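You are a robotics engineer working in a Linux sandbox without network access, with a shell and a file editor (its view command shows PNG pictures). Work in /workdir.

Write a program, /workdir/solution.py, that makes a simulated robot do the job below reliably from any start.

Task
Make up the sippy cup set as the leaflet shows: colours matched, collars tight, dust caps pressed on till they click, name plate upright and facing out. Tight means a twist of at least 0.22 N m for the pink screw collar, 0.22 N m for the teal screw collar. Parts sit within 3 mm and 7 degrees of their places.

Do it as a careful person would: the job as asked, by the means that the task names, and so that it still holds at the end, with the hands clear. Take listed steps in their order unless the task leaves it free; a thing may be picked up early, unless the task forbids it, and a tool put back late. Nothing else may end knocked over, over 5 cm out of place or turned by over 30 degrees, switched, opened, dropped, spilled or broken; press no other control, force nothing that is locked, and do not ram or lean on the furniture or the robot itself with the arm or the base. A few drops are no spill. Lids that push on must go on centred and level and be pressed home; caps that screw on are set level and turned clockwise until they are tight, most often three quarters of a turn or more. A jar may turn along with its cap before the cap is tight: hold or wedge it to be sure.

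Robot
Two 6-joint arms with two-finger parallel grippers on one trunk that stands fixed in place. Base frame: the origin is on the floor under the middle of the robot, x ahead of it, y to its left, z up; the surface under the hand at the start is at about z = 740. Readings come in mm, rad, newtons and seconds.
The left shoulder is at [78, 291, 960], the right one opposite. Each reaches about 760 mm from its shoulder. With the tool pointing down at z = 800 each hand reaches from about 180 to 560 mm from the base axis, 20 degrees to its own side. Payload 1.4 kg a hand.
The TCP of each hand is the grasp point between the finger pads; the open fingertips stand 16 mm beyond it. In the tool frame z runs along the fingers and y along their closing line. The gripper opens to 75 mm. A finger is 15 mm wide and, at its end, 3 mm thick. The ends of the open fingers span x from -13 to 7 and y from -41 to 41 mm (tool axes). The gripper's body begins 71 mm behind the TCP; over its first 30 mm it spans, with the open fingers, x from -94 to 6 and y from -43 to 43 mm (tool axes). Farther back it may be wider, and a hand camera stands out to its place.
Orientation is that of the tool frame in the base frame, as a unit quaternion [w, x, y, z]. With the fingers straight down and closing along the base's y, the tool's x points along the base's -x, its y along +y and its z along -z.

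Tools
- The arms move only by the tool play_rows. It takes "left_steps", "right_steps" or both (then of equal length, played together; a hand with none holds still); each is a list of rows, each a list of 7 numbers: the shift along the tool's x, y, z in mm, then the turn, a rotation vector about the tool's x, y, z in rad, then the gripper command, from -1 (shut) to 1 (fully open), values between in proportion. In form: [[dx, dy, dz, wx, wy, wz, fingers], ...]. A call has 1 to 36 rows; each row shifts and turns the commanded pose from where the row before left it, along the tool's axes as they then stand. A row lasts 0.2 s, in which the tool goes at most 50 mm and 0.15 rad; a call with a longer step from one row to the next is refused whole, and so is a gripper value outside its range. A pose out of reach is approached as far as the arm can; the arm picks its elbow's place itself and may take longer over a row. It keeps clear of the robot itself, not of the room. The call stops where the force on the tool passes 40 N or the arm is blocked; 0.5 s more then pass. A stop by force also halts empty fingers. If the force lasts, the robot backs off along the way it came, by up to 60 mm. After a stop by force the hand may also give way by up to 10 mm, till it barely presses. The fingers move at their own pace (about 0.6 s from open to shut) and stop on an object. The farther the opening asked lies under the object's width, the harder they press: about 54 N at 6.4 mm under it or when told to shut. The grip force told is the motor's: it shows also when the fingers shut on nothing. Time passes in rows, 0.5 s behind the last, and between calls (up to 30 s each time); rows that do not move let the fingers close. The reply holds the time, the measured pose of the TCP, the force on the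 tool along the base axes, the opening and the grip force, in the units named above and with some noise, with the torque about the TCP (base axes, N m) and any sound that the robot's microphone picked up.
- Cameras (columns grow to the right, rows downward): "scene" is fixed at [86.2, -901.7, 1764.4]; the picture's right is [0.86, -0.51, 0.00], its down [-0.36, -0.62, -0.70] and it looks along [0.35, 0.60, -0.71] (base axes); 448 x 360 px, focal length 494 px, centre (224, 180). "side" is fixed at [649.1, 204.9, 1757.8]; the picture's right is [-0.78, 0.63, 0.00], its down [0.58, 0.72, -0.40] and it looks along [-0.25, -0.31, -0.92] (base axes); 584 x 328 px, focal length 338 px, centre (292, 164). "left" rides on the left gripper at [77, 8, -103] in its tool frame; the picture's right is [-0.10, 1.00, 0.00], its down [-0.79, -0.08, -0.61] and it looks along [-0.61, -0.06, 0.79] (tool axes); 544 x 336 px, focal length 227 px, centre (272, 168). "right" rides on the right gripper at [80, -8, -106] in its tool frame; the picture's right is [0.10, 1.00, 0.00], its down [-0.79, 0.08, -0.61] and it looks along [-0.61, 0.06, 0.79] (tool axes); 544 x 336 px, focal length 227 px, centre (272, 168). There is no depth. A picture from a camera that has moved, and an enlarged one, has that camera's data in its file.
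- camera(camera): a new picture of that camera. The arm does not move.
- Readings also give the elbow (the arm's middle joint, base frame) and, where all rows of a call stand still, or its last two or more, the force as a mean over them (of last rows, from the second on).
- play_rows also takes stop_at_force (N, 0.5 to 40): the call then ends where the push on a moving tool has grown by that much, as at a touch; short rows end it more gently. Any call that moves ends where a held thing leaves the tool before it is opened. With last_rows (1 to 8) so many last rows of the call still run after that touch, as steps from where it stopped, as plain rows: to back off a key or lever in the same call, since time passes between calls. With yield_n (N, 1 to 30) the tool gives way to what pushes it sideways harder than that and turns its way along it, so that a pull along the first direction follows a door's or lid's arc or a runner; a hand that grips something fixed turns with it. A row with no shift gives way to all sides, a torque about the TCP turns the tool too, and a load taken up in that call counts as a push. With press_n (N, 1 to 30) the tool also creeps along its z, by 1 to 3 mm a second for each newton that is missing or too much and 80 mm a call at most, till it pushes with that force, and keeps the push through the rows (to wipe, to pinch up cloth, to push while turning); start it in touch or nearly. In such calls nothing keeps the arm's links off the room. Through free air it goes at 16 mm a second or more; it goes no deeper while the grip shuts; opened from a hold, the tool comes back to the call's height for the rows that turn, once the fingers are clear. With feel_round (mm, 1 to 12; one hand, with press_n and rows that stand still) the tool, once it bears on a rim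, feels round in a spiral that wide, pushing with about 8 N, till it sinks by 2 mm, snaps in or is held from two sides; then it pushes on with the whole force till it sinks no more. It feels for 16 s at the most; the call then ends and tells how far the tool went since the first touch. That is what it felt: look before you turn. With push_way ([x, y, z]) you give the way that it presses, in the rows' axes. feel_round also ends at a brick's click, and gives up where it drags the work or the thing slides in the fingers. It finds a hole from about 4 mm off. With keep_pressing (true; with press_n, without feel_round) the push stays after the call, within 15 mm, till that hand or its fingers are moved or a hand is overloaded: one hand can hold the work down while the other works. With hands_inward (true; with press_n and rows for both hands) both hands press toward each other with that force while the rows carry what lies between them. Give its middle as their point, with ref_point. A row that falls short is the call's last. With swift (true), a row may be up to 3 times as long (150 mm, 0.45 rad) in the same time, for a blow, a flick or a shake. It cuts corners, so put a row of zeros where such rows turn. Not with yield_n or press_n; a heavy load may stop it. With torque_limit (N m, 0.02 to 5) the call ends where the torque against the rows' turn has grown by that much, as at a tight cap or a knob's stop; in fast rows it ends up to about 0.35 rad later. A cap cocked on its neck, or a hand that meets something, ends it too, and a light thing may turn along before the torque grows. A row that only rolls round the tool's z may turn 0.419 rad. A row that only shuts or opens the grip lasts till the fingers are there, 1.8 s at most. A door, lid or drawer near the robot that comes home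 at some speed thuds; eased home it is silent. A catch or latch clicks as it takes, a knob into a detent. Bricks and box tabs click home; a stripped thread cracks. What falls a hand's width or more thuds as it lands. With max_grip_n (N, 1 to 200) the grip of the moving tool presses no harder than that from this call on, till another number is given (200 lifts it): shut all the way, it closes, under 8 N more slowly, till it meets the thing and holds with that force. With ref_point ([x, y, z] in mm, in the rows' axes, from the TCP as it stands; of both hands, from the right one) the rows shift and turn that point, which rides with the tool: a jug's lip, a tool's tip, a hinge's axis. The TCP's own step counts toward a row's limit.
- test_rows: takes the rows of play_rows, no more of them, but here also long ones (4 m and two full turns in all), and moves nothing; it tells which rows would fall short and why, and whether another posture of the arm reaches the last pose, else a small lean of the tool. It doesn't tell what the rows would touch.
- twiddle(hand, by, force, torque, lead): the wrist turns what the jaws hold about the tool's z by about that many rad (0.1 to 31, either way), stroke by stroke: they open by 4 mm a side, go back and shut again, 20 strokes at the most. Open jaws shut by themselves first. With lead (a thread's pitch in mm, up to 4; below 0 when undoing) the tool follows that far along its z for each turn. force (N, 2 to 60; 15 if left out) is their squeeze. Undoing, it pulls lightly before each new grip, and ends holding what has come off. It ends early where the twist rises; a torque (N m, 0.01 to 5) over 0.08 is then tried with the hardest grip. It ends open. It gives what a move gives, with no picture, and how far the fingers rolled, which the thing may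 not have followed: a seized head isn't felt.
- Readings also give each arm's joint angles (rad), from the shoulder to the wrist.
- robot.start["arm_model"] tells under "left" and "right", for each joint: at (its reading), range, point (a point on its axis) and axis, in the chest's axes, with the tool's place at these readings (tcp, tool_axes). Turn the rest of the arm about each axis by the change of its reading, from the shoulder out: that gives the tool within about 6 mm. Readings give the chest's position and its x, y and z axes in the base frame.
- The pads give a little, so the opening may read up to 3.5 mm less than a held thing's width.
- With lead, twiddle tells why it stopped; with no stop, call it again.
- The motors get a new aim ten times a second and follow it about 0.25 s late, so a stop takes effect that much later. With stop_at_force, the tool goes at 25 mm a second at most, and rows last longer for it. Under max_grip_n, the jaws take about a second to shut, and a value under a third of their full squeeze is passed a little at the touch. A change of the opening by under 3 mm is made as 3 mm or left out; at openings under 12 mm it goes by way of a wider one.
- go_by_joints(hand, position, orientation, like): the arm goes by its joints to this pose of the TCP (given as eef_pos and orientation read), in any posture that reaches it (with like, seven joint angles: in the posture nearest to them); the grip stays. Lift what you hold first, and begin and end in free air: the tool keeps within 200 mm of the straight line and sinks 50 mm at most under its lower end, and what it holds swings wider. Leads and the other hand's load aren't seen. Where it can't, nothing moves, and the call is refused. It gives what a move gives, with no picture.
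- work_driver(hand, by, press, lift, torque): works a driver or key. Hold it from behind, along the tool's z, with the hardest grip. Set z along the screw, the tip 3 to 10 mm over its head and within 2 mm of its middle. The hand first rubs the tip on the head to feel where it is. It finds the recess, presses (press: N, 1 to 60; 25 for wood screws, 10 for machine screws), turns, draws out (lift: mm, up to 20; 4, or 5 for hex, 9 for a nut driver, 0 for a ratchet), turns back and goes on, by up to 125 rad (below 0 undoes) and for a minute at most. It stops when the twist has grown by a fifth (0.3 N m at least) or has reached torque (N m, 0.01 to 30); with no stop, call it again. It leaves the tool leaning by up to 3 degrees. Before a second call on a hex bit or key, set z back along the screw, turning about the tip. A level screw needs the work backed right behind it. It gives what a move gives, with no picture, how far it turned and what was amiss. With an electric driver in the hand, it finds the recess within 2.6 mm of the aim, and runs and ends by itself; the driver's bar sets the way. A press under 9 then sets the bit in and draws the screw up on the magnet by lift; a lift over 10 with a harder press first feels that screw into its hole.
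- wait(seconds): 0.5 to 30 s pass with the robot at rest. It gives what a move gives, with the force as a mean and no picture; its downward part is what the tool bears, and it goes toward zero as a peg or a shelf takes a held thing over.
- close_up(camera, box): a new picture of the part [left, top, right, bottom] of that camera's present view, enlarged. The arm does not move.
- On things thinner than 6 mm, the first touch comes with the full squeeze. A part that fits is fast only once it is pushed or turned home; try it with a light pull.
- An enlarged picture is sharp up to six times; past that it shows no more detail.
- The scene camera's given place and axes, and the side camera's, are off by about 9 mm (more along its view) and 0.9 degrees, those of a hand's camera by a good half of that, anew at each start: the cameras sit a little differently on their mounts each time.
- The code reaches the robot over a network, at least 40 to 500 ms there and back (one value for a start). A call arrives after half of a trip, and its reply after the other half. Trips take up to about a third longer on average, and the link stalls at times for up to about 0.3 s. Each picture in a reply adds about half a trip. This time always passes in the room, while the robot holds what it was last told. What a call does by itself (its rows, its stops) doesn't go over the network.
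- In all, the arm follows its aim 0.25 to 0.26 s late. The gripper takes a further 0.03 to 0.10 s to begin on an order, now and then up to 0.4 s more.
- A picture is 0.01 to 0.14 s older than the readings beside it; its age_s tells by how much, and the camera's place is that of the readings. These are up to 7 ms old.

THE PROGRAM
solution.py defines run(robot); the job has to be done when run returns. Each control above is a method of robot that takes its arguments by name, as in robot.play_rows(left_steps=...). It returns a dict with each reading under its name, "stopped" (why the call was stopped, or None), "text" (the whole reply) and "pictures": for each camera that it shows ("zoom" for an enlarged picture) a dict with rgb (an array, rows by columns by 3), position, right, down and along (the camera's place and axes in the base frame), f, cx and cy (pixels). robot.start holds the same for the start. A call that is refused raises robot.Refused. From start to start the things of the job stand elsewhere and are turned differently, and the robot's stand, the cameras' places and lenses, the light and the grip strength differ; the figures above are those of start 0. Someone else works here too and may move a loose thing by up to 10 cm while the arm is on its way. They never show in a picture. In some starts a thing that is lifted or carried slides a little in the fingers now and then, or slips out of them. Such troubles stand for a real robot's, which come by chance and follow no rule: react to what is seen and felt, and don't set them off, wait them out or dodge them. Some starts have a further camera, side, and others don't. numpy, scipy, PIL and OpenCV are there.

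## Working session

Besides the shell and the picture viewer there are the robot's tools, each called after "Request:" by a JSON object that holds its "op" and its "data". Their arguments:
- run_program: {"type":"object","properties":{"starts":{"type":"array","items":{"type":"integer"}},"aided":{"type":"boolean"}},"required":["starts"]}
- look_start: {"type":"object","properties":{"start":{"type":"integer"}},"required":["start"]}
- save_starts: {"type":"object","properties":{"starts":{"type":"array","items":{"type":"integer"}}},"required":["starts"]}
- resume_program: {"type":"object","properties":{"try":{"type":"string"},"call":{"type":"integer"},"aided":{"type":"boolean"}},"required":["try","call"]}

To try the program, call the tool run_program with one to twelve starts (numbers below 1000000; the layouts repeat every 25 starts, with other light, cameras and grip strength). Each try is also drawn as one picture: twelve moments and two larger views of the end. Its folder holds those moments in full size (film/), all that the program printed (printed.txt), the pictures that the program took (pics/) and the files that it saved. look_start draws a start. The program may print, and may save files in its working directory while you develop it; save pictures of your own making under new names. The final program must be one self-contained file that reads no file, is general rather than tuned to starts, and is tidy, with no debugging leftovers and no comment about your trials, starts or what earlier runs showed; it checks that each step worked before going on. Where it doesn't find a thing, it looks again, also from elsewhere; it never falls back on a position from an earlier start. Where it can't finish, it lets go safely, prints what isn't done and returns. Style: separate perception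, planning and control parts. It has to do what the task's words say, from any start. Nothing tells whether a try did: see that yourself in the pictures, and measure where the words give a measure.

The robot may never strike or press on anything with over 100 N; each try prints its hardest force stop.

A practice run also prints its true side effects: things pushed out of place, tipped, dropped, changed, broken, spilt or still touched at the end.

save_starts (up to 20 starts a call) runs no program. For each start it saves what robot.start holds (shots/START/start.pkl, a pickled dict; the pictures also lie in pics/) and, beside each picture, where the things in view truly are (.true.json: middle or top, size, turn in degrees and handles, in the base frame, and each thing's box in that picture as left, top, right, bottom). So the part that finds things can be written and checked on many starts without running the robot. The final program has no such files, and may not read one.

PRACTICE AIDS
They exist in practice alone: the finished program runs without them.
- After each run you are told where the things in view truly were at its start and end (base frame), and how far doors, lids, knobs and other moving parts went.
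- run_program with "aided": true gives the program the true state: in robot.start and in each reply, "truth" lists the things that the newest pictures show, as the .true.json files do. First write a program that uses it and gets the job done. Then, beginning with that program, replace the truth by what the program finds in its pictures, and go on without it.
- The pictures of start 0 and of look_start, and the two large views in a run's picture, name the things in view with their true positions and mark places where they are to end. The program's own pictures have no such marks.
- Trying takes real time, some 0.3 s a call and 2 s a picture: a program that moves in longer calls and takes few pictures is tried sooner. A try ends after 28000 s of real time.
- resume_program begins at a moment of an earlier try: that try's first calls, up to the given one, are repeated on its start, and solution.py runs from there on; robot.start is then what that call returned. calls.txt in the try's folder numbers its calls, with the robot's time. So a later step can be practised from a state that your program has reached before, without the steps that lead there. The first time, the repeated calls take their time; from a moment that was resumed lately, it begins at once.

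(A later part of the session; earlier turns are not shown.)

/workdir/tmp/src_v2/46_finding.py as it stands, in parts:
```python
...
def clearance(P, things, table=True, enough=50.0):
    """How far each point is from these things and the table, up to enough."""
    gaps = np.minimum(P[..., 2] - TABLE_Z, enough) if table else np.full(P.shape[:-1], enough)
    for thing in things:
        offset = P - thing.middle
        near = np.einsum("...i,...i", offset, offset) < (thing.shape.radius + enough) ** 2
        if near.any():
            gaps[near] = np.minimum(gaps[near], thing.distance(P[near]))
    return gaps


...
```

```bash
cd /workdir; sed -i 's/np.full(P.shape\[:-1\], enough)/np.full(P.shape[:-1], float(enough))/' src/46_finding.py; cat src/46_finding.py src/47_tracking.py src/48_scene.py src/49_eye.py
```

```text
# ======================================================================
# Perception: finding a thing in located pictures, however it lies.
# ======================================================================

# How each kind can come to rest: its tilt about its own x in degrees, and how many headings to try.
RESTS = {
    "stand": [(0, 72)],
    "block": [(0, 1)],
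    "cup": [(0, 1), (70, 16), (90, 16), (180, 1)],
    "ring": [(0, 24), (35, 18), (62, 24), (180, 24)],
    "spout": [(0, 1), (22, 6), (50, 8), (120, 12)],
    "collar": [(0, 1), (18, 6), (90, 8), (162, 6), (180, 1)],
    "cap": [(0, 1), (20, 6), (90, 8), (160, 6), (180, 1)],
    "plate": [(0, 24), (90, 24), (-90, 24)],
}
CELL = 6.0
CELLS = np.stack(np.meshgrid(np.arange(180, 800, CELL), np.arange(-720, 720, CELL), [0], indexing="ij"), -1)[:, :, 0]
BELIEVABLE = 0.24


def clearance(P, things, table=True, enough=50.0):
    """How far each point is from these things and the table, up to enough."""
    gaps = np.minimum(P[..., 2] - TABLE_Z, enough) if table else np.full(P.shape[:-1], float(enough))
    for thing in things:
        offset = P - thing.middle
        near = np.einsum("...i,...i", offset, offset) < (thing.shape.radius + enough) ** 2
        if near.any():
            gaps[near] = np.minimum(gaps[near], thing.distance(P[near]))
    return gaps


def colour_map(views, colour, z):
    """For each cell of the table, the share of views that show this colour at height z."""
    P = CELLS + [0, 0, z]
    votes, seen = np.zeros(P.shape[:2]), np.full(P.shape[:2], 0.6)
    for view in views:
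        uv, depth = view.project(P)
        weight = view.shows(P) * (depth < 520)
        votes += weight * view.sample(view.tint(colour), uv)
        seen += weight
    return votes / seen


class Clutter:
    """The big pale things at the back of the table (the leaflet, baskets), as a wall that slopes away."""

    RIM_HEIGHT, OVERHANG = 70.0, 22.0

    def __init__(self, views):
        pale = (colour_map(views, "white", BOARD_Z) > 0.35) & (CELLS[..., 0] > 350)
        labels = ndimage.label(ndimage.binary_opening(pale, np.ones((3, 3))))[0]
        zone = np.zeros(pale.shape, np.uint8)
        for label in range(1, labels.max() + 1):
            cells = np.argwhere(labels == label)[:, ::-1].astype(np.int32)
            if np.ptp(cells, axis=0).max() * CELL > 100:
                cv2.fillConvexPoly(zone, cv2.convexHull(cells), 1)
        zone = np.maximum.accumulate(zone, axis=0)
        zone[-1] = 1
        self.outside = (ndimage.distance_transform_edt(1 - zone) - ndimage.distance_transform_edt(zone)) * CELL

    def beside(self, P):
        cell = np.clip(np.round((P[..., :2] - CELLS[0, 0, :2]) / CELL), 0, np.array(CELLS.shape[:2]) - 1).astype(int)
        return self.outside[cell[..., 0], cell[..., 1]]

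    def distance(self, P):
        return self.beside(P) - self.OVERHANG + np.maximum(P[..., 2] - TABLE_Z - self.RIM_HEIGHT, 0) * 0.6


def hunches(thing, views, others, clutter, most=5):
    """Places where a patch of the thing's colour and size shows from most sides, the likeliest first."""
    size = min(thing.shape.radius, 60) / CELL
    patches = []
    for z in TABLE_Z + np.array([10, 20] if thing.kind == "spout" else [12, 30, 55]):
        share = colour_map(views, thing.colour, z) ** 2 * (clearance(CELLS + [0, 0, z], others) > 2)
        around = cv2.GaussianBlur(share, (0, 0), size * 1.3)
        patches.append(cv2.GaussianBlur(share * (clutter.outside > 2 * CELL), (0, 0), size / 2) - around)
    patch = np.max(patches, axis=0)
    peaks = (patch == ndimage.maximum_filter(patch, 7)) & (patch > max(0.001, 0.05 * patch.max()))
    return CELLS[peaks][np.argsort(-patch[peaks])[:most]] + [0, 0, TABLE_Z + 30]


def best_views(views, place, others, most=4):
    """The views that show most of the room about a place, and from near."""
    P = place + np.array(list(itertools.product((-20, 0, 20), (-20, 0, 20), (-8, 12))))
    worth = np.array([v.sees(P, others).mean() ** 2 * v.f ** 0.5 / length(v.eye - place) for v in views])
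    return [views[i] for i in np.argsort(-worth)[:most] if worth[i] > 0.15 * worth.max()]


def paint(thing, view):
    """Sample points of a thing, and the colour that they should have in this view."""
    P = thing.shape.sparse
    P = apply(thing.pose, P[P[:, 2] < CUP_SHOULDER - 8])
    from_behind = thing.kind == "plate" and apply(inv(thing.pose), view.eye)[1] > 0
    return P, "wood" if from_behind else thing.colour


def colour_share(thing, views, others):
    right, seen = 0.0, 10.0
    for view in views:
        P, colour = paint(thing, view)
        P = P[view.sees(P, [other for other in others if other.name != thing.name])]
        if len(P):
            right, seen = right + view.sample(view.tint(colour), view.project(P)[0]).sum(), seen + len(P)
    return right / seen


def best_step(thing, steps, views, others=(), blur=2.0):
    """Of many small steps, the one that best lays a thing on the edges and on its colour: the score and the pose."""
    edges, colours, edge_count, colour_count = np.zeros(len(steps)), np.zeros(len(steps)), 3, 10
    pivot = thing.hub[:3, 3]
    for view in views:
        zoom = view.f / 230
        P, T = thing.outline(view, others, (7 + thing.shape.radius / 12) * zoom ** 0.7)
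        if len(P):
            edges += edge_scores(view, P, T, stepped(P, steps, pivot), blur * zoom ** 0.7)
            edge_count += len(P)
        P, colour = paint(thing, view)
        P = P[:60][view.sees(P[:60], others)]
        if len(P):
            colours += view.sample(view.tint(colour), view.project(stepped(P, steps, pivot))[0]).sum(1)
            colour_count += len(P)
    scores = edges / edge_count + 0.7 * colours / colour_count
    return scores.max(), thing.after(steps[scores.argmax()])


def settled(thing, doubt, views, others=(), reach=3.0):
    """Fits a thing that may be as far from its pose as the doubt says. Gives the fit's quality and the thing."""
    for share in (0.5, 0.25):
        thing = thing.at(best_step(thing, draws(doubt * share ** 2, 500), views, others, 1.5)[1], doubt)
    return Fit(views, [thing], others).run(reach).quality(thing), thing


def rough_pose(thing, tilt, count, place, levels, views):
    """The best pose near a place, on one of these levels, for one way that the thing can rest; and its score."""
    grid = np.arange(-24, 25, 4.0) * (3.5 if thing.kind == "stand" else 1.5 if thing.shape.radius > 50 else 1)
    steps = np.array(list(itertools.product(grid, grid, np.subtract(levels, TABLE_Z), [0], [0], [0])))
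    trials = []
    for yaw in np.arange(count if thing.kind != "ring" or tilt % 180 else count // 2) * 2 * np.pi / count:
        R = rot(UP * yaw) @ rot([tilt * DEG, 0, 0])
        foot = np.r_[(place - R @ thing.shape.middle)[:2], TABLE_Z - (thing.shape.skin @ R[2]).min()]
        trials.append(best_step(thing.at(frame(foot, R)), steps, views))
    return max(trials, key=lambda r: r[0])


def stood(thing, others):
    """The thing with its doubt, and set exactly level where it plainly stands on a level."""
    if lean(thing.pose) < 7 * DEG and thing.kind != "ring":
        for level in (TABLE_Z, BOARD_Z):
            pose = turned(thing.pose, rotvec(rot_between(thing.pose[:3, 2], UP)), thing.middle)
            if abs(pose[2, 3] - level) < 3:
                pose[2, 3] = level
                gap = clearance(thing.at(pose).skin, [o for o in others if o.kind == "board"]).min()
                if abs(gap) < 0.5 or thing.kind == "plate":
                    return thing.at(pose, spread((2.5, 2.5, 0.1), (0.05, 0.05, 2)))
    return thing.at(thing.pose, spread(2, 3))


def judge(thing, views, others, reach, turn):
    """Fits a thing from a rough pose. Gives it back with how believable the result is."""
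    others = [other for other in others if other.name != thing.name]
    thing = stood(settled(thing, spread(reach, turn), views, others, reach * 0.6)[1], others)
    quality = Fit(views, [thing], others).run(2).quality(thing)
    if any(other.kind == thing.kind and length(other.middle - thing.middle) < 20 for other in others):
        return 0.0, thing
    hover = max(clearance(thing.skin, others).min(), TABLE_Z - thing.skin[:, 2].min())
    plain = 0.3 if thing.kind in ("spout", "plate") else 0.6
    usual = 1.0 if lean(thing.pose) < 35 * DEG else 0.8
    return usual * quality * min(1, colour_share(thing, views, others) / plain) * ramp(hover, 14, 3), thing


def candidates(thing, views, others, places):
    """Believable poses of a thing near these places, with their scores, the best first."""
    others = [other for other in others if other.name != thing.name]
    rough = []
    for place in places:
        near, levels = best_views(views, place, others), [TABLE_Z, BOARD_Z]
        levels += [t.pose[2, 3] + STAND_SIZE[2] for t in others if t.kind == "stand" and t.distance(place[None]) < 20]
        for tilt, count in RESTS[thing.kind] if near else ():
            score, pose = rough_pose(thing, tilt, count, place, levels, near)
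            rough.append((score * (1.2 if tilt < 30 else 1), pose, near))
    rough = sorted(rough, key=lambda r: -r[0])[:8]
    reach, turn = {"stand": (12, 3), "block": (6, 3)}.get(thing.kind, (6, 12))
    return sorted((judge(thing.at(pose), near, others, reach, turn) for _, pose, near in rough), key=lambda r: -r[0])
# ======================================================================
# Perception: following a thing whose pose is roughly known.
# ======================================================================

def compass(count):
    return circle((0, 0, 0), 1.0, 2 * np.pi / (count + 0.5))[0]


# Steps that a thing may have made unseen: pushed aside, caught askew on its seat, spun round, swung in the fingers.
PUSHED = [np.r_[way * mm, 0, 0, 0] for way in compass(8) for mm in (9, 18)]
ASKEW = [np.r_[0, 0, mm, way * degrees * DEG] for way in compass(8) for mm, degrees in ((4, 12), (9, 25), (18, 12))]
ASKEW += [np.r_[0, 0, mm, 0, 0, 0] for mm in (0, 8, 16, 24)]
SPUN = [np.r_[0, 0, 0, UP * degrees * DEG] for degrees in range(-90, 90, 10)]
SWUNG = [np.r_[0, 0, mm, 0, degrees * DEG, 0] for mm in (0, 7) for degrees in (0, -12, 12, -25, 25, -40, 40)]
SWUNG += [np.r_[0, 0, 0, degrees * DEG, 0, 0] for degrees in (-12, 12)]
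# A fit of this quality leaves no room for a clearly better one.
PLAIN_FIT = 0.55


def searched(thing, steps, doubt, views, others):
    """Fits a thing that may have made any of these steps. Gives the best fit's quality and the thing."""
    starts = [thing.at(thing.after(step)) for step in steps]
    rough = sorted((best_step(start, draws(doubt, 400), views, others, 2.5) for start in starts), key=lambda r: -r[0])
    return max((settled(thing.at(pose), doubt, views, others) for _, pose in rough[:4]), key=lambda r: r[0])


def clearly_better(quality, than):
    return quality > max(1.15 * than + 0.02, BELIEVABLE)


def track_held(held, view, mount, others):
    """The quality of a held thing's fit and its pose in the tool frame."""
    tool = view.pose @ inv(mount)
    others = [other.at(inv(tool) @ other.pose) for other in others]
    view, trial = copy.copy(view), held.at(held.pose, held.doubt)
    view.pose, trial.pivot = mount, apply(inv(held.pose), PAD_MIDDLE)
    quality = Fit([view], [trial], others).run(2.5).quality(trial)
    # The plate is seen edge on, so that many far poses fit it about as well as the true one.
    if held.kind != "plate" or quality < 0.35:
        far_quality, far = searched(trial, SWUNG, spread((4, 1, 4), (3, 6, 3)), [view], others)
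        if clearly_better(far_quality, quality):
            return far_quality, far.pose
    return quality, trial.pose


def track(thing, steps, views, board, others, camera_doubt):
    """Fits a thing near its known pose or after one of these steps, and the camera with it.

    Gives the fit's quality and what doubt is left about the camera.
    """
    offset = lever(thing.middle - views[0].eye)
    doubt = thing.doubt + offset @ camera_doubt @ offset.T
    trial, expected = thing.at(thing.pose, doubt), thing.hub
    trial.pose = best_step(trial, draws(doubt, 600), views[:1], others, 1.5)[1]
    quality = Fit(views[:1], [trial], others).run(2.5).quality(trial)
    if steps and quality < PLAIN_FIT:
        far_quality, far = searched(thing, steps, doubt + spread(2.5, 5), views[:1], others)
        if clearly_better(far_quality, quality):
            quality, trial, expected = far_quality, far, far.hub
    if quality < BELIEVABLE:
        return quality, camera_doubt
    trial.doubt = thing.doubt
    fit = Fit(views, [trial, board], others, 4 * camera_doubt, priors={trial.name: expected}).run(1.5)
    thing.pose = trial.pose
    return quality, fit.doubt()


def sits(thing, pose):
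    """Whether a thing is at a pose, as nearly as a look can tell."""
    return length((thing.pose - pose)[:3, 3]) < 3.5 and angle_between(thing.pose[:3, 2], pose[:3, 2]) < 9 * DEG
# ======================================================================
# Perception: all that is known about the table.
# ======================================================================

COLOURS = ("teal", "pink")
# How much a part in the set may differ from where the stand says it is.
PLAY = {"ring": spread((1, 1, 0.5), (0.5, 0.5, 4)), "collar": spread((1, 1, 1.5), (0.2, 0.2, 1)),
        "cap": spread(1, (2, 2, 1)), "plate": spread((0.7, 2, 1), (4, 1.5, 0.7))}
NO_PLAY = spread((1, 1, 0.2), (0.1, 0.1, 1))


def kit():
    """The things to find, the big ones first because they hide the others. A spout is named after its cup."""
    things = [Thing("stand", "stand", colour="wood")]
    things += [Thing(f"block {n}", "block", colour="wood") for n in (1, 2)]
    for kind, shade in (("cup", "pale "), ("ring", ""), ("collar", ""), ("cap", "pale ")):
        things += [Thing(f"{colour} {kind}", kind, colour=shade + colour) for colour in COLOURS]
    things += [Thing(f"{colour} spout", "spout", colour="white") for colour in COLOURS]
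    return things + [Thing("plate", "plate", colour="purple")]


class Scene:
    """The things whose place is known, by name. The parts that are in the set ride on the stand."""

    def __init__(self):
        self.things, self.riders, self.clutter = {}, {}, Clutter([])

    def others(self, *things):
        names = [thing.name for thing in things]
        return [other for other in self.things.values() if other.name not in names]

    def put(self, thing):
        known = self.things.setdefault(thing.name, thing)
        known.pose, known.doubt = thing.pose, thing.doubt
        return known

    def remove(self, thing):
        self.things.pop(thing.name, None)
        self.riders.pop(thing.name, None)

    def mount(self, thing, pose):
        self.put(thing.at(pose, PLAY.get(thing.kind, NO_PLAY)))
        self.riders[thing.name] = inv(self.things["stand"].pose) @ pose

    def carry_riders(self):
        for name, seat in self.riders.items():
            self.things[name].pose = self.things["stand"].pose @ seat

    def likely_poses(self, thing):
        """Poses worth trying before a search: where the thing was, and where the kit keeps it."""
        poses = [self.things[thing.name].pose] if thing.name in self.things else []
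        if thing.kind == "plate":
            poses += [self.things["board"].pose @ level_frame(*HOLDER_AT, yaw) for yaw in (0, np.pi)]
        if thing.kind == "block":
            poses += [frame((*t.middle[:2], BOARD_Z)) for t in self.others()
                      if t.kind == "ring" and t.name not in self.riders]
        return poses

    def find(self, thing, views):
        """Looks for a thing in located pictures, and notes where it is or that it is missing."""
        others, found = self.others(thing), []
        for pose in self.likely_poses(thing):
            near = best_views(views, thing.at(pose).middle, others)
            if near:
                found.append(judge(thing.at(pose), near, others, 2.5, 2))
        if max((score for score, _ in found), default=0) < 1.5 * BELIEVABLE:
            found += candidates(thing, views, others, hunches(thing, views, others, self.clutter))
        score, best = max(found, key=lambda entry: entry[0], default=(0, None))
        if score > BELIEVABLE:
            self.put(best)
        elif not (thing.kind == "stand" and self.riders):
            self.remove(thing)

    def take_stock(self, views):
        """Finds all the loose things, and then once more those that were hidden by the others."""
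        for thing in kit():
            if thing.name not in self.riders:
                self.find(thing, views)
            self.carry_riders()
        for thing in self.missing():
            self.find(thing, views)

    def missing(self):
        return [thing for thing in kit() if thing.name not in self.things]
# ======================================================================
# Perception: what a hand's camera tells.
# ======================================================================

class Eye:
    """The camera on one hand. It keeps track of where that hand truly is."""

    def __init__(self, robot, arm, scene):
        self.robot, self.arm, self.scene = robot, arm, scene
        told_mount = inv(arm.reading) @ View(robot.start["pictures"][arm.side]).pose
        self.calibration = Calibration(arm.linkage, told_mount)
        self.balance, self.fix = 1.0, np.eye(4)

    @property
    def tool(self):
        return self.fix @ self.calibration.tool(self.arm.reading)

    def reading_for(self, tool):
        return self.calibration.reading(inv(self.fix) @ tool)

    def picture(self):
        return self.robot.camera(camera=self.arm.side)["pictures"][self.arm.side]

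    def adapt(self, pictures):
        """Learns the camera's colour cast and its seat on the hand, from pictures taken with open fingers."""
        self.balance = np.median([white_balance(picture["rgb"]) for picture in pictures], axis=0)
        self.calibration.fit_mount([View(picture, None, self.balance) for picture in pictures])

    def view(self, picture, pose=None):
        view = View(picture, pose, self.balance)
        view.block_gripper(self.calibration.mount, self.arm.gap)
        return view

    def locate(self, picture, reading, others):
        """Makes a view of a picture by finding its camera from the board. Gives it with the camera's doubt."""
        prior, doubt = self.calibration.camera(reading)
        view = self.view(picture, prior)
        return view, locate_camera(view, self.scene.things["board"], others, doubt)

    def overview(self, picture, reading):
        view, doubt = self.locate(picture, reading, self.scene.others())
        self.calibration.learn(reading, view.pose, doubt)
        return view

    def close_up(self, view, P):
        """An enlarged view of these points."""
        uv = view.project(P)[0]
        middle, half = (uv.min(0) + uv.max(0)) / 2, np.maximum(np.ptp(uv, axis=0) / 2 + 14, 45)
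        middle = np.clip(middle, 30, view.size - 30)
        box = [int(v) for v in (*np.maximum(middle - half, 0), *np.minimum(middle + half, view.size))]
        return self.view(self.robot.close_up(camera=self.arm.side, box=box)["pictures"]["zoom"], view.pose)

    def look(self, target=None, held=None, steps=(), spot=None):
        """Measures the camera, a held thing and a target, near a spot on it. Tells whether the target is there."""
        scene, board = self.scene, self.scene.things["board"]
        load = [held.at(self.tool @ held.pose)] if held else []
        view, doubt = self.locate(self.picture(), self.arm.reading, scene.others() + load)
        if target and target.name in scene.riders:
            doubt = track(scene.things["stand"], PUSHED, [view], board, scene.others() + load, doubt)[1]
            scene.carry_riders()
        P = [apply(view.pose @ inv(self.calibration.mount), held.skin)] if held else []
        if target:
            P.append(target.skin if spot is None else target.skin[np.linalg.norm(target.skin - spot, axis=1) < 55])
        views = [self.close_up(view, np.vstack(P)), view]
        if held:
            held.pose = track_held(held, views[0], self.calibration.mount, scene.others())[1]
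            load = [held.at(view.pose @ inv(self.calibration.mount) @ held.pose)]
        there = True
        if target:
            quality, doubt = track(target, steps, views, board, scene.others(target) + load, doubt)
            there = quality >= BELIEVABLE
            if target.kind == "stand":
                scene.carry_riders()
            elif target.name not in scene.riders and target.colour != "white":
                there = there and colour_share(target, views[:1], scene.others() + load) > 0.15
        self.calibration.learn(self.arm.reading, view.pose, doubt)
        self.fix = view.pose @ inv(self.calibration.camera(self.arm.reading)[0])
        return there
```

```bash
cd /workdir; cat src/50_grasps.py src/52_planner.py src/70_arm.py
```

```text
# ======================================================================
# Planning: the ways to handle each kind of thing.
# ======================================================================

# How hard a kind is gripped (N) and from how far it is approached; how high it is lifted to come clear of its seat,
# how high over the seat it is lined up for the last time, and how high it is let go.
Handling = collections.namedtuple("Handling", "squeeze stand_off lift entry drop")
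HANDLING = {
    "cup": Handling(25, 90, 25, 17, 0.5),
    "ring": Handling(18, 50, 32, 27, 4.0),
    "spout": Handling(10, 55, 20, 9, 0.7),
    "collar": Handling(25, 50, 38, 11, 0.3),
    "cap": Handling(12, 60, 32, 9, 1.3),
    "plate": Handling(35, 50, 24, 17.5, 6.0),
}


class Grasp:
    """A tool pose in a thing's frame, with the thing's width there and a cost.

    The pads meet the thing at a point that lies depth beyond the TCP. Grasps of one family differ only
    by a symmetry of the thing, so that it can be taken with one and set down with another.
    """

    def __init__(self, family, point, depth, width, yaw, tilt, skew=0, roll=0, cost=0.0):
        twist = frame(R=rot([skew * DEG, 0, 0]) @ rot(UP * roll * DEG))
        self.tool = pointing(point, yaw * DEG, tilt * DEG) @ twist @ frame((0, 0, -depth))
        self.family, self.width, self.square = (family, tilt, skew, roll), width, not skew and not roll
        self.cost = cost + (skew / 11) ** 2 + (max(abs(tilt - 15) - 10, 0) / 22) ** 2
        self.opening = min(width + 20, OPENING) if width else 0.0

    def as_held(self, held):
        """This grasp for a thing that truly sits at held in the hand."""
        other = copy.copy(self)
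        other.tool, other.cost = inv(held), 0.0
        return other


def contact(toe, depth, tilt):
    """Where the pads meet a thing's axis when the fingertips reach down to the height toe."""
    return UP * (toe + (16 - depth) * abs(np.cos(tilt * DEG)) + 7 * abs(np.sin(tilt * DEG)))


def round_grasps(toe, depth, width, tilts=range(-35, 92, 7), skews=(0, -10, 10, -20, 20)):
    return [Grasp(toe, contact(toe, depth, tilt), depth, width, yaw, tilt, skew)
            for yaw in range(0, 360, 15) for tilt in tilts for skew in skews]


def ring_grasps():
    """Across the rim, clear of the handles; or, for a ring that lies on its side, by the faces of its rim."""
    across = [Grasp(yaw % 180, contact(43, 11, tilt), 11, 58, yaw, tilt, skew,
                    cost=(max(abs(yaw % 180 - 90) - 40, 0) / 20) ** 2)
              for yaw in (*range(34, 147, 8), *range(214, 327, 8))
              for tilt in range(-49, 57, 7) for skew in (0, -12, 12)]
    by_faces = [Grasp(yaw % 180, rot(UP * yaw * DEG) @ (-26, 0, 50), 10, 8, yaw, tilt, roll=roll)
                for yaw in (*range(45, 136, 15), *range(225, 316, 15)) for tilt in (80, 90) for roll in (-90, 90)]
    return across + by_faces


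def plate_grasps():
    """By its faces, near its upper edge."""
    return [Grasp((x, yaw), (x, 0, 38), 10, PLATE_SIZE[1], yaw, tilt, cost=(x / 20) ** 2)
            for x in range(-32, 33, 8) for yaw in (0, 180) for tilt in range(-10, 51, 5)]


GRASPS = {
    "cup": (round_grasps(52, 0, 58, range(-70, 77, 7), (0, -10, 10))
            + round_grasps(18, 0, 58, range(90, 141, 10), (0, -10, 10))),
    "ring": ring_grasps(),
    "spout": round_grasps(11.6, 10, 23),
    "collar": round_grasps(2.5, 11, 56),
    "cap": round_grasps(3, 8, 48),
    "plate": plate_grasps(),
}
# Shut fingers, with the lowest corner of their tips just over the top of a cap.
POKES = [Grasp(None, contact(CAP_HEIGHT + 4, 16, tilt) + rot(UP * yaw * DEG) @ (5, 0, 0), 16, 0, yaw, tilt)
         for yaw in range(0, 360, 15) for tilt in range(7, 50, 7)]
# ======================================================================
# Planning: where a hand can go, and how a part gets to its place.
# ======================================================================

def backed(tool, distance):
    return tool @ frame((0, 0, -distance))


def carried(poses, points):
    """Points of a frame at each of many poses."""
    return points @ poses[:, :3, :3].transpose(0, 2, 1) + poses[:, None, :3, 3]


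class Planner:
    """Plans for one arm among the things of the scene. A cost is infinite for what cannot be done."""

    def __init__(self, linkage, scene):
        self.linkage, self.scene = linkage, scene

    def strain(self, tools, slack=0.0):
        """The cost of reaching each of these poses."""
        q = self.linkage.inverse(tools)
        room = self.linkage.room(q)
        cost = 2 * ramp(room, 0.4, 0.05) ** 2 + 0.15 * q[:, 5] ** 2 + 0.5 * q[:, 4] ** 2
        return np.where(room > 0.05 - 0.15 * slack, cost, np.inf)

    def tightness(self, tools, gap, things, slack=0.0):
        """The cost of having the gripper at each of these poses among things."""
        P = carried(tools, gripper_skin(gap))
        low = clearance(P, [t for t in things if t.kind == "board"], enough=15).min(1)
        near = clearance(P, [t for t in things if t.kind != "board"], table=False, enough=15).min(1)
        cost = 3 * ramp(near, 14, 2) ** 2 + ramp(low, 4, 1) + 8 * ramp(self.scene.clutter.distance(P).min(1), 12, -40)
        return np.where((low > 1.0 - 2 * slack) & (near > 2.0 - 2.5 * slack), cost, np.inf)

    def murk(self, tools, thing):
        """The cost of other things standing between the hand's camera and a thing."""
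        P = thing.middle + (carried(tools, CAMERA_AT[None]) - thing.middle) * np.linspace(0.2, 1, 12)[:, None]
        others = [t for t in self.scene.others(thing) if length((t.middle - thing.middle)[:2]) > 20]
        gaps = np.minimum(clearance(P, others, table=False), self.scene.clutter.distance(P) + 10)
        return 3 * ramp(gaps.min(1), 12, -12)

    def costs(self, thing, grasps, lift, slack=0.0):
        """The cost of each grasp of a thing as it lies, with the approach and a lift."""
        tools, stand_off = thing.pose @ np.array([g.tool for g in grasps]), HANDLING[thing.kind].stand_off
        stops = tools, frame(UP * lift) @ tools, backed(tools, stand_off)
        costs = np.array([g.cost for g in grasps]) + np.max([self.strain(T, slack) for T in stops], axis=0)
        others, openings = self.scene.others(thing), np.array([g.opening for g in grasps])
        for opening, (share, weight) in itertools.product(set(openings), ((0, 1.0), (0.4, 0.3), (1, 0.3))):
            rows = np.flatnonzero(np.isfinite(costs) & (openings == opening))
            if len(rows):
                at = backed(tools[rows], share * stand_off)
                costs[rows] += weight * (self.tightness(at, opening, others, slack) + self.murk(at, thing))
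                own = clearance(carried(at, gripper_skin(opening)), [thing], table=False, enough=5).min(1)
                costs[rows[own < 2.5 - 5 * slack]] = np.inf
        return costs

    def best(self, thing, grasps, lift=0.0, slack=0.0):
        costs = self.costs(thing, grasps, lift, slack)
        return costs.min(), grasps[costs.argmin()]

    def options(self, thing):
        """For each family, the best grasp of a thing as it lies: {family: (cost, grasp)}."""
        grasps, best = GRASPS[thing.kind], {}
        costs = self.costs(thing, grasps, HANDLING[thing.kind].lift)
        for i in np.argsort(costs)[:np.isfinite(costs).sum()]:
            best.setdefault(grasps[i].family, (costs[i], grasps[i]))
        return best

    def turn(self, thing, angle):
        """How best to turn a thing about its own axis by up to an angle: the cost, the grasp and how far it gets."""
        grasps = np.array([g for g in GRASPS[thing.kind] if g.square])
        worst, choices = np.zeros(len(grasps)), [(np.inf, (None, 0.0))]
        for share in np.linspace(0, 1, int(abs(angle) / (10 * DEG)) + 2):
            rows = np.isfinite(worst)
            if rows.any():
                costs = self.costs(thing.at(thing.pose @ level_frame(0, 0, 0, share * angle)), grasps[rows], 0.0)
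                worst[rows] = np.maximum(worst[rows], costs)
                choices += [(worst.min() + 12 * (1 - share), (grasps[worst.argmin()], share * angle))] * int(share > 0)
        return min(choices, key=lambda choice: choice[0])

    def viewpoint(self, thing, axis=None):
        """A tool pose from which the hand's camera sees a thing well, if need be along an axis; with its cost."""
        ways = list(itertools.product(range(-120, 121, 15), range(-15, 46, 15), (70, 100, 130)))
        tools = np.array([pointing(thing.middle, yaw * DEG, tilt * DEG) @ frame((-25, 0, -distance))
                          for yaw, tilt, distance in ways])
        costs = self.strain(tools) + self.murk(tools, thing) + np.array(ways)[:, 2] / 60
        costs += 3 * self.tightness(frame(-10 * UP) @ tools, OPENING, self.scene.others())
        if axis is not None:
            costs += 5 * (1 - np.abs(unit(carried(tools, CAMERA_AT[None])[:, 0] - thing.middle) @ axis))
        return costs.min(), tools[costs.argmin()]

    def gaps(self, postures, body):
        """The least clearance of the hand's body and of the forearm in each posture."""
        hand, things = carried(self.linkage.forward(postures), body), self.scene.others()
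        forearm = carried(self.linkage.links(postures)[2], np.linspace(*self.linkage.points[2:4], 4))
        gaps = np.minimum(clearance(hand, things).min(1), clearance(forearm, things, enough=100).min(1) - 55)
        return np.minimum(gaps, self.scene.clutter.distance(hand).min(1))

    def line(self, a, b):
        """Postures from a to b, some 12 mm apart."""
        ends = self.linkage.forward(np.array([a, b]))
        n = int(max(np.abs(b - a).max() / 0.05, length(difference(*ends)[:3]) / 12)) + 2
        return np.linspace(a, b, n)

    def path(self, start, goal, body):
        """Tool poses that lead from start to goal through free air, or None."""
        ends = self.linkage.inverse(np.array([start, goal]))
        tight = self.gaps(ends, body)

        def free(a, b):
            postures = self.line(a, b)
            places = self.linkage.forward(postures)[:, None, :3, 3]
            away = np.linalg.norm(places - [start[:3, 3], goal[:3, 3]], axis=-1)
            return np.all(self.gaps(postures, body) > np.minimum((tight - 1.5 + away / 6).min(1), 25))

        def ways_out(tool, q):
            inward = unit((self.linkage.base - tool[:3, 3]) * [1, 1, 0])
            shifts = [UP * up + inward * back + np.cross(UP, inward) * side
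                      for up in (10, 40, 80, 130, 190) for back in (0, 40, 90, 150) for side in (0, -60, 60)]
            postures = self.linkage.inverse(np.array([shifted(tool, s) for s in sorted(shifts, key=length)]))
            return [q, *postures[self.linkage.room(postures) > -0.1]]

        outs, ins = ways_out(start, ends[0]), ways_out(goal, ends[1])
        leads_out = functools.cache(lambda i: i == 0 or free(ends[0], outs[i]))
        leads_in = functools.cache(lambda j: j == 0 or free(ins[j], ends[1]))
        for i, j in sorted(itertools.product(range(len(outs)), range(len(ins))), key=lambda p: p[0] ** 2 + p[1] ** 2):
            if leads_out(i) and leads_in(j) and free(outs[i], ins[j]):
                corners = [ends[0], *[outs[i]] * (i > 0), *[ins[j]] * (j > 0), ends[1]]
                lines = [self.line(a, b)[:0:-2][::-1] for a, b in zip(corners, corners[1:])]
                return self.linkage.forward(np.vstack(lines))
        return None


# At what tilt the kinds that may have fallen over can be laid down again.
LYING = {"cup": 90 * DEG, "ring": 62 * DEG}
MOVE_COST = 4.0
# One hand takes a thing with a grasp and sets it down at a pose, which is its goal or a way station.
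Move = collections.namedtuple("Move", "side grasp pose final")


def free_spots(thing, scene, most=7):
    """Places on the board, in reach of both arms, where a thing can stand with room around it."""
    board, others = scene.things["board"], [t for t in scene.others(thing) if t.kind != "board"]
    P = np.array(list(itertools.product(np.arange(-330, 331, 10.0), np.arange(-70, 71, 10.0), [20.0])))
    P = apply(board.pose, P)
    room = np.min([clearance(P + UP * z, others, False, 100) for z in (0, 30)], axis=0) - thing.shape.radius
    room = np.minimum(room, np.linalg.norm(P - apply(board.pose, HOLDER_AT), axis=1) - 55 - thing.shape.radius)
    merit = np.minimum(room, 35) - np.hypot(P[:, 0] - 400, P[:, 1]) / 8
    merit[room < (-20 if thing.kind in LYING else 6)] = -np.inf
    spots = []
    while len(spots) < most and np.isfinite(merit.max()):
        spots.append(P[merit.argmax()] - 20 * UP)
        merit[np.linalg.norm(P - P[merit.argmax()], axis=1) < 45] = -np.inf
    return spots


def resting(thing, spot, tilt, yaw):
    """The pose of a thing that lies over a spot with this tilt about its own x."""
    R = rot(UP * yaw) @ rot([tilt, 0, 0])
    return frame(np.r_[(spot - R @ thing.shape.middle)[:2], spot[2] - (thing.shape.skin @ R[2]).min()], R)


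def way_stations(thing, scene):
    """Poses in which a thing may be set down on its way."""
    spots, yaws = free_spots(thing, scene), np.radians(np.arange(0, 360, 20))
    if thing.kind == "ring":
        blocks = [t for t in scene.others(thing) if t.kind == "block"]
        poses = [level_frame(*(b.pose[:3, 3] + UP * RING_ON_BLOCK), yaw) for b in blocks for yaw in yaws[:9]]
    elif thing.kind == "plate":
        poses = [scene.things["board"].pose @ level_frame(*HOLDER_AT, yaw) for yaw in (0, np.pi)]
    else:
        poses = [frame(spot) for spot in spots]
    if lean(thing.pose) > 40 * DEG and thing.kind in LYING:
        poses += [resting(thing, spot, LYING[thing.kind], yaw) for spot in spots[:3] for yaw in yaws]

    def in_the_way(other, pose):
        under = other.kind == "board" or other is support(pose, scene)
        return not under and other.distance(thing.at(pose).skin).min() < 8

    return [pose for pose in poses if not any(in_the_way(other, pose) for other in scene.others(thing))]


def support(pose, scene):
    """The block under a pose, or else the board."""
    blocks = [t for t in scene.others() if t.kind == "block" and length((t.pose - pose)[:2, 3]) < 5]
    return blocks[0] if blocks else scene.things["board"]


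def plan_move(thing, goal, scene, planners):
    """The first move of the cheapest chain that brings a thing to its goal, or None."""
    poses = [thing.pose, goal, *way_stations(thing, scene)]
    rises = [0.0, HANDLING[thing.kind].drop] + [0.0] * len(poses)
    options = functools.cache(lambda i, side: planners[side].options(thing.at(shifted(poses[i], UP * rises[i]))))

    def moves(i, j):
        return [(cost + options(j, side)[family][0] + MOVE_COST * (j > 1), Move(side, grasp, poses[j], j == 1))
                for side in planners for family, (cost, grasp) in options(i, side).items()
                if family in options(j, side)]

    reached, done = {0: (0.0, None)}, set()
    while waiting := reached.keys() - done:
        i = min(waiting, key=lambda k: reached[k][0])
        cost, first = reached[i]
        if i == 1:
            return first
        done.add(i)
        for j in sorted(set(range(len(poses))) - done):
            if cost + MOVE_COST * (j > 1) < reached.get(1, [np.inf])[0]:
                step, move = min(moves(i, j), key=lambda m: m[0], default=(np.inf, None))
                if cost + step < reached.get(j, [np.inf])[0]:
                    reached[j] = cost + step, first or move
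    return None
# ======================================================================
# Control: one arm, moved by what its motors read.
# ======================================================================

class Arm:
    """Plays rows, and keeps track of the pose that the arm was last told to take and how far it sags from that."""

    MOST_ROWS = 36
    STIFFNESS = 2.3

    def __init__(self, robot, side):
        self.robot, self.side = robot, side
        chest = frame(robot.start["chest position"], np.transpose(robot.start["chest axes"]))
        self.linkage = Linkage(robot.start["arm_model"][side], chest)
        self.clicks = 0
        self.note(robot.start)
        self.aim, self.jaws = self.reading, 1.0
        self.sag, self.free_sag, self.steps = np.zeros(6), np.zeros(6), 0

    def note(self, reply):
        w, x, y, z = reply[self.side + "_orientation"]
        self.reading = frame(reply[self.side + "_eef_pos"], Rotation.from_quat([x, y, z, w]).as_matrix())
        self.gap = reply[self.side + "_finger_gap"]
        self.force = np.array(reply[self.side + "_contact_force"])
        self.moment = np.array(reply[self.side + "_moment"])
        self.clicks += bool(re.search("heard:.*(snap|click)", reply["text"]))

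    def rows_through(self, poses, pace):
        rows, at = [], self.aim
        for pose in poses:
            step = difference(pose, at)
            n = int(np.ceil(max(length(step[:3]) / pace, length(step[3:]) / 0.13, 1e-6)))
            for i in range(n):
                axes = between(at, pose, i / n)[:3, :3]
                rows.append([*(step[:3] @ axes / n), *(step[3:] @ axes / n)])
            at = pose
        return rows

    def play(self, poses=(), pace=35.0, rest=1, **options):
        """Goes through poses at pace mm a row, then stands for some rows. Tells why it stopped, if it did."""
        rows = self.rows_through(poses, pace) + [[0.0] * 6] * rest
        rows = [[float(v) for v in (*row, self.jaws)] for row in rows]
        for first in range(0, len(rows), self.MOST_ROWS):
            reply = self.robot.play_rows(**{self.side + "_steps": rows[first:first + self.MOST_ROWS]}, **options)
            self.note(reply)
            if reply["stopped"]:
                self.aim = self.reading
                return reply["stopped"]
        self.aim = poses[-1] if len(poses) else self.aim
        return None

    def go(self, readings, **options):
        """Moves so that the motors read these poses in turn, allowing for how the arm sags and trails."""
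        far = length(difference(readings[-1], self.reading)[:3]) > 8
        stopped = self.play([nudged(pose, self.sag) for pose in readings], **options)
        self.steps = 0 if far or stopped else self.steps + 1
        gain = (1.0, 0.7, 0.5, 0.35)[min(self.steps, 3)]
        self.sag = self.sag + gain * (difference(self.aim, self.reading) - self.sag)
        return stopped

    @contextlib.contextmanager
    def touching(self):
        """Keeps what the arm yields while it presses on something from counting as its sag afterwards."""
        self.free_sag = self.sag
        try:
            yield
        finally:
            self.sag, self.steps = self.free_sag, 0

    def bear(self, reading, force, **options):
        """Goes to a pose at whatever height presses down with about this force. The wrist's yield turns with it."""
        turn = rot(UP * difference(reading, self.reading)[5])
        self.sag, self.steps = self.free_sag + ((self.sag - self.free_sag).reshape(2, 3) @ turn.T).ravel(), 0
        sink = np.clip((force - self.force[2]) / self.STIFFNESS, -4, 4)
        return self.go([shifted(reading, UP * (self.reading[2, 3] - sink - reading[2, 3]))], pace=5.0, **options)
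```

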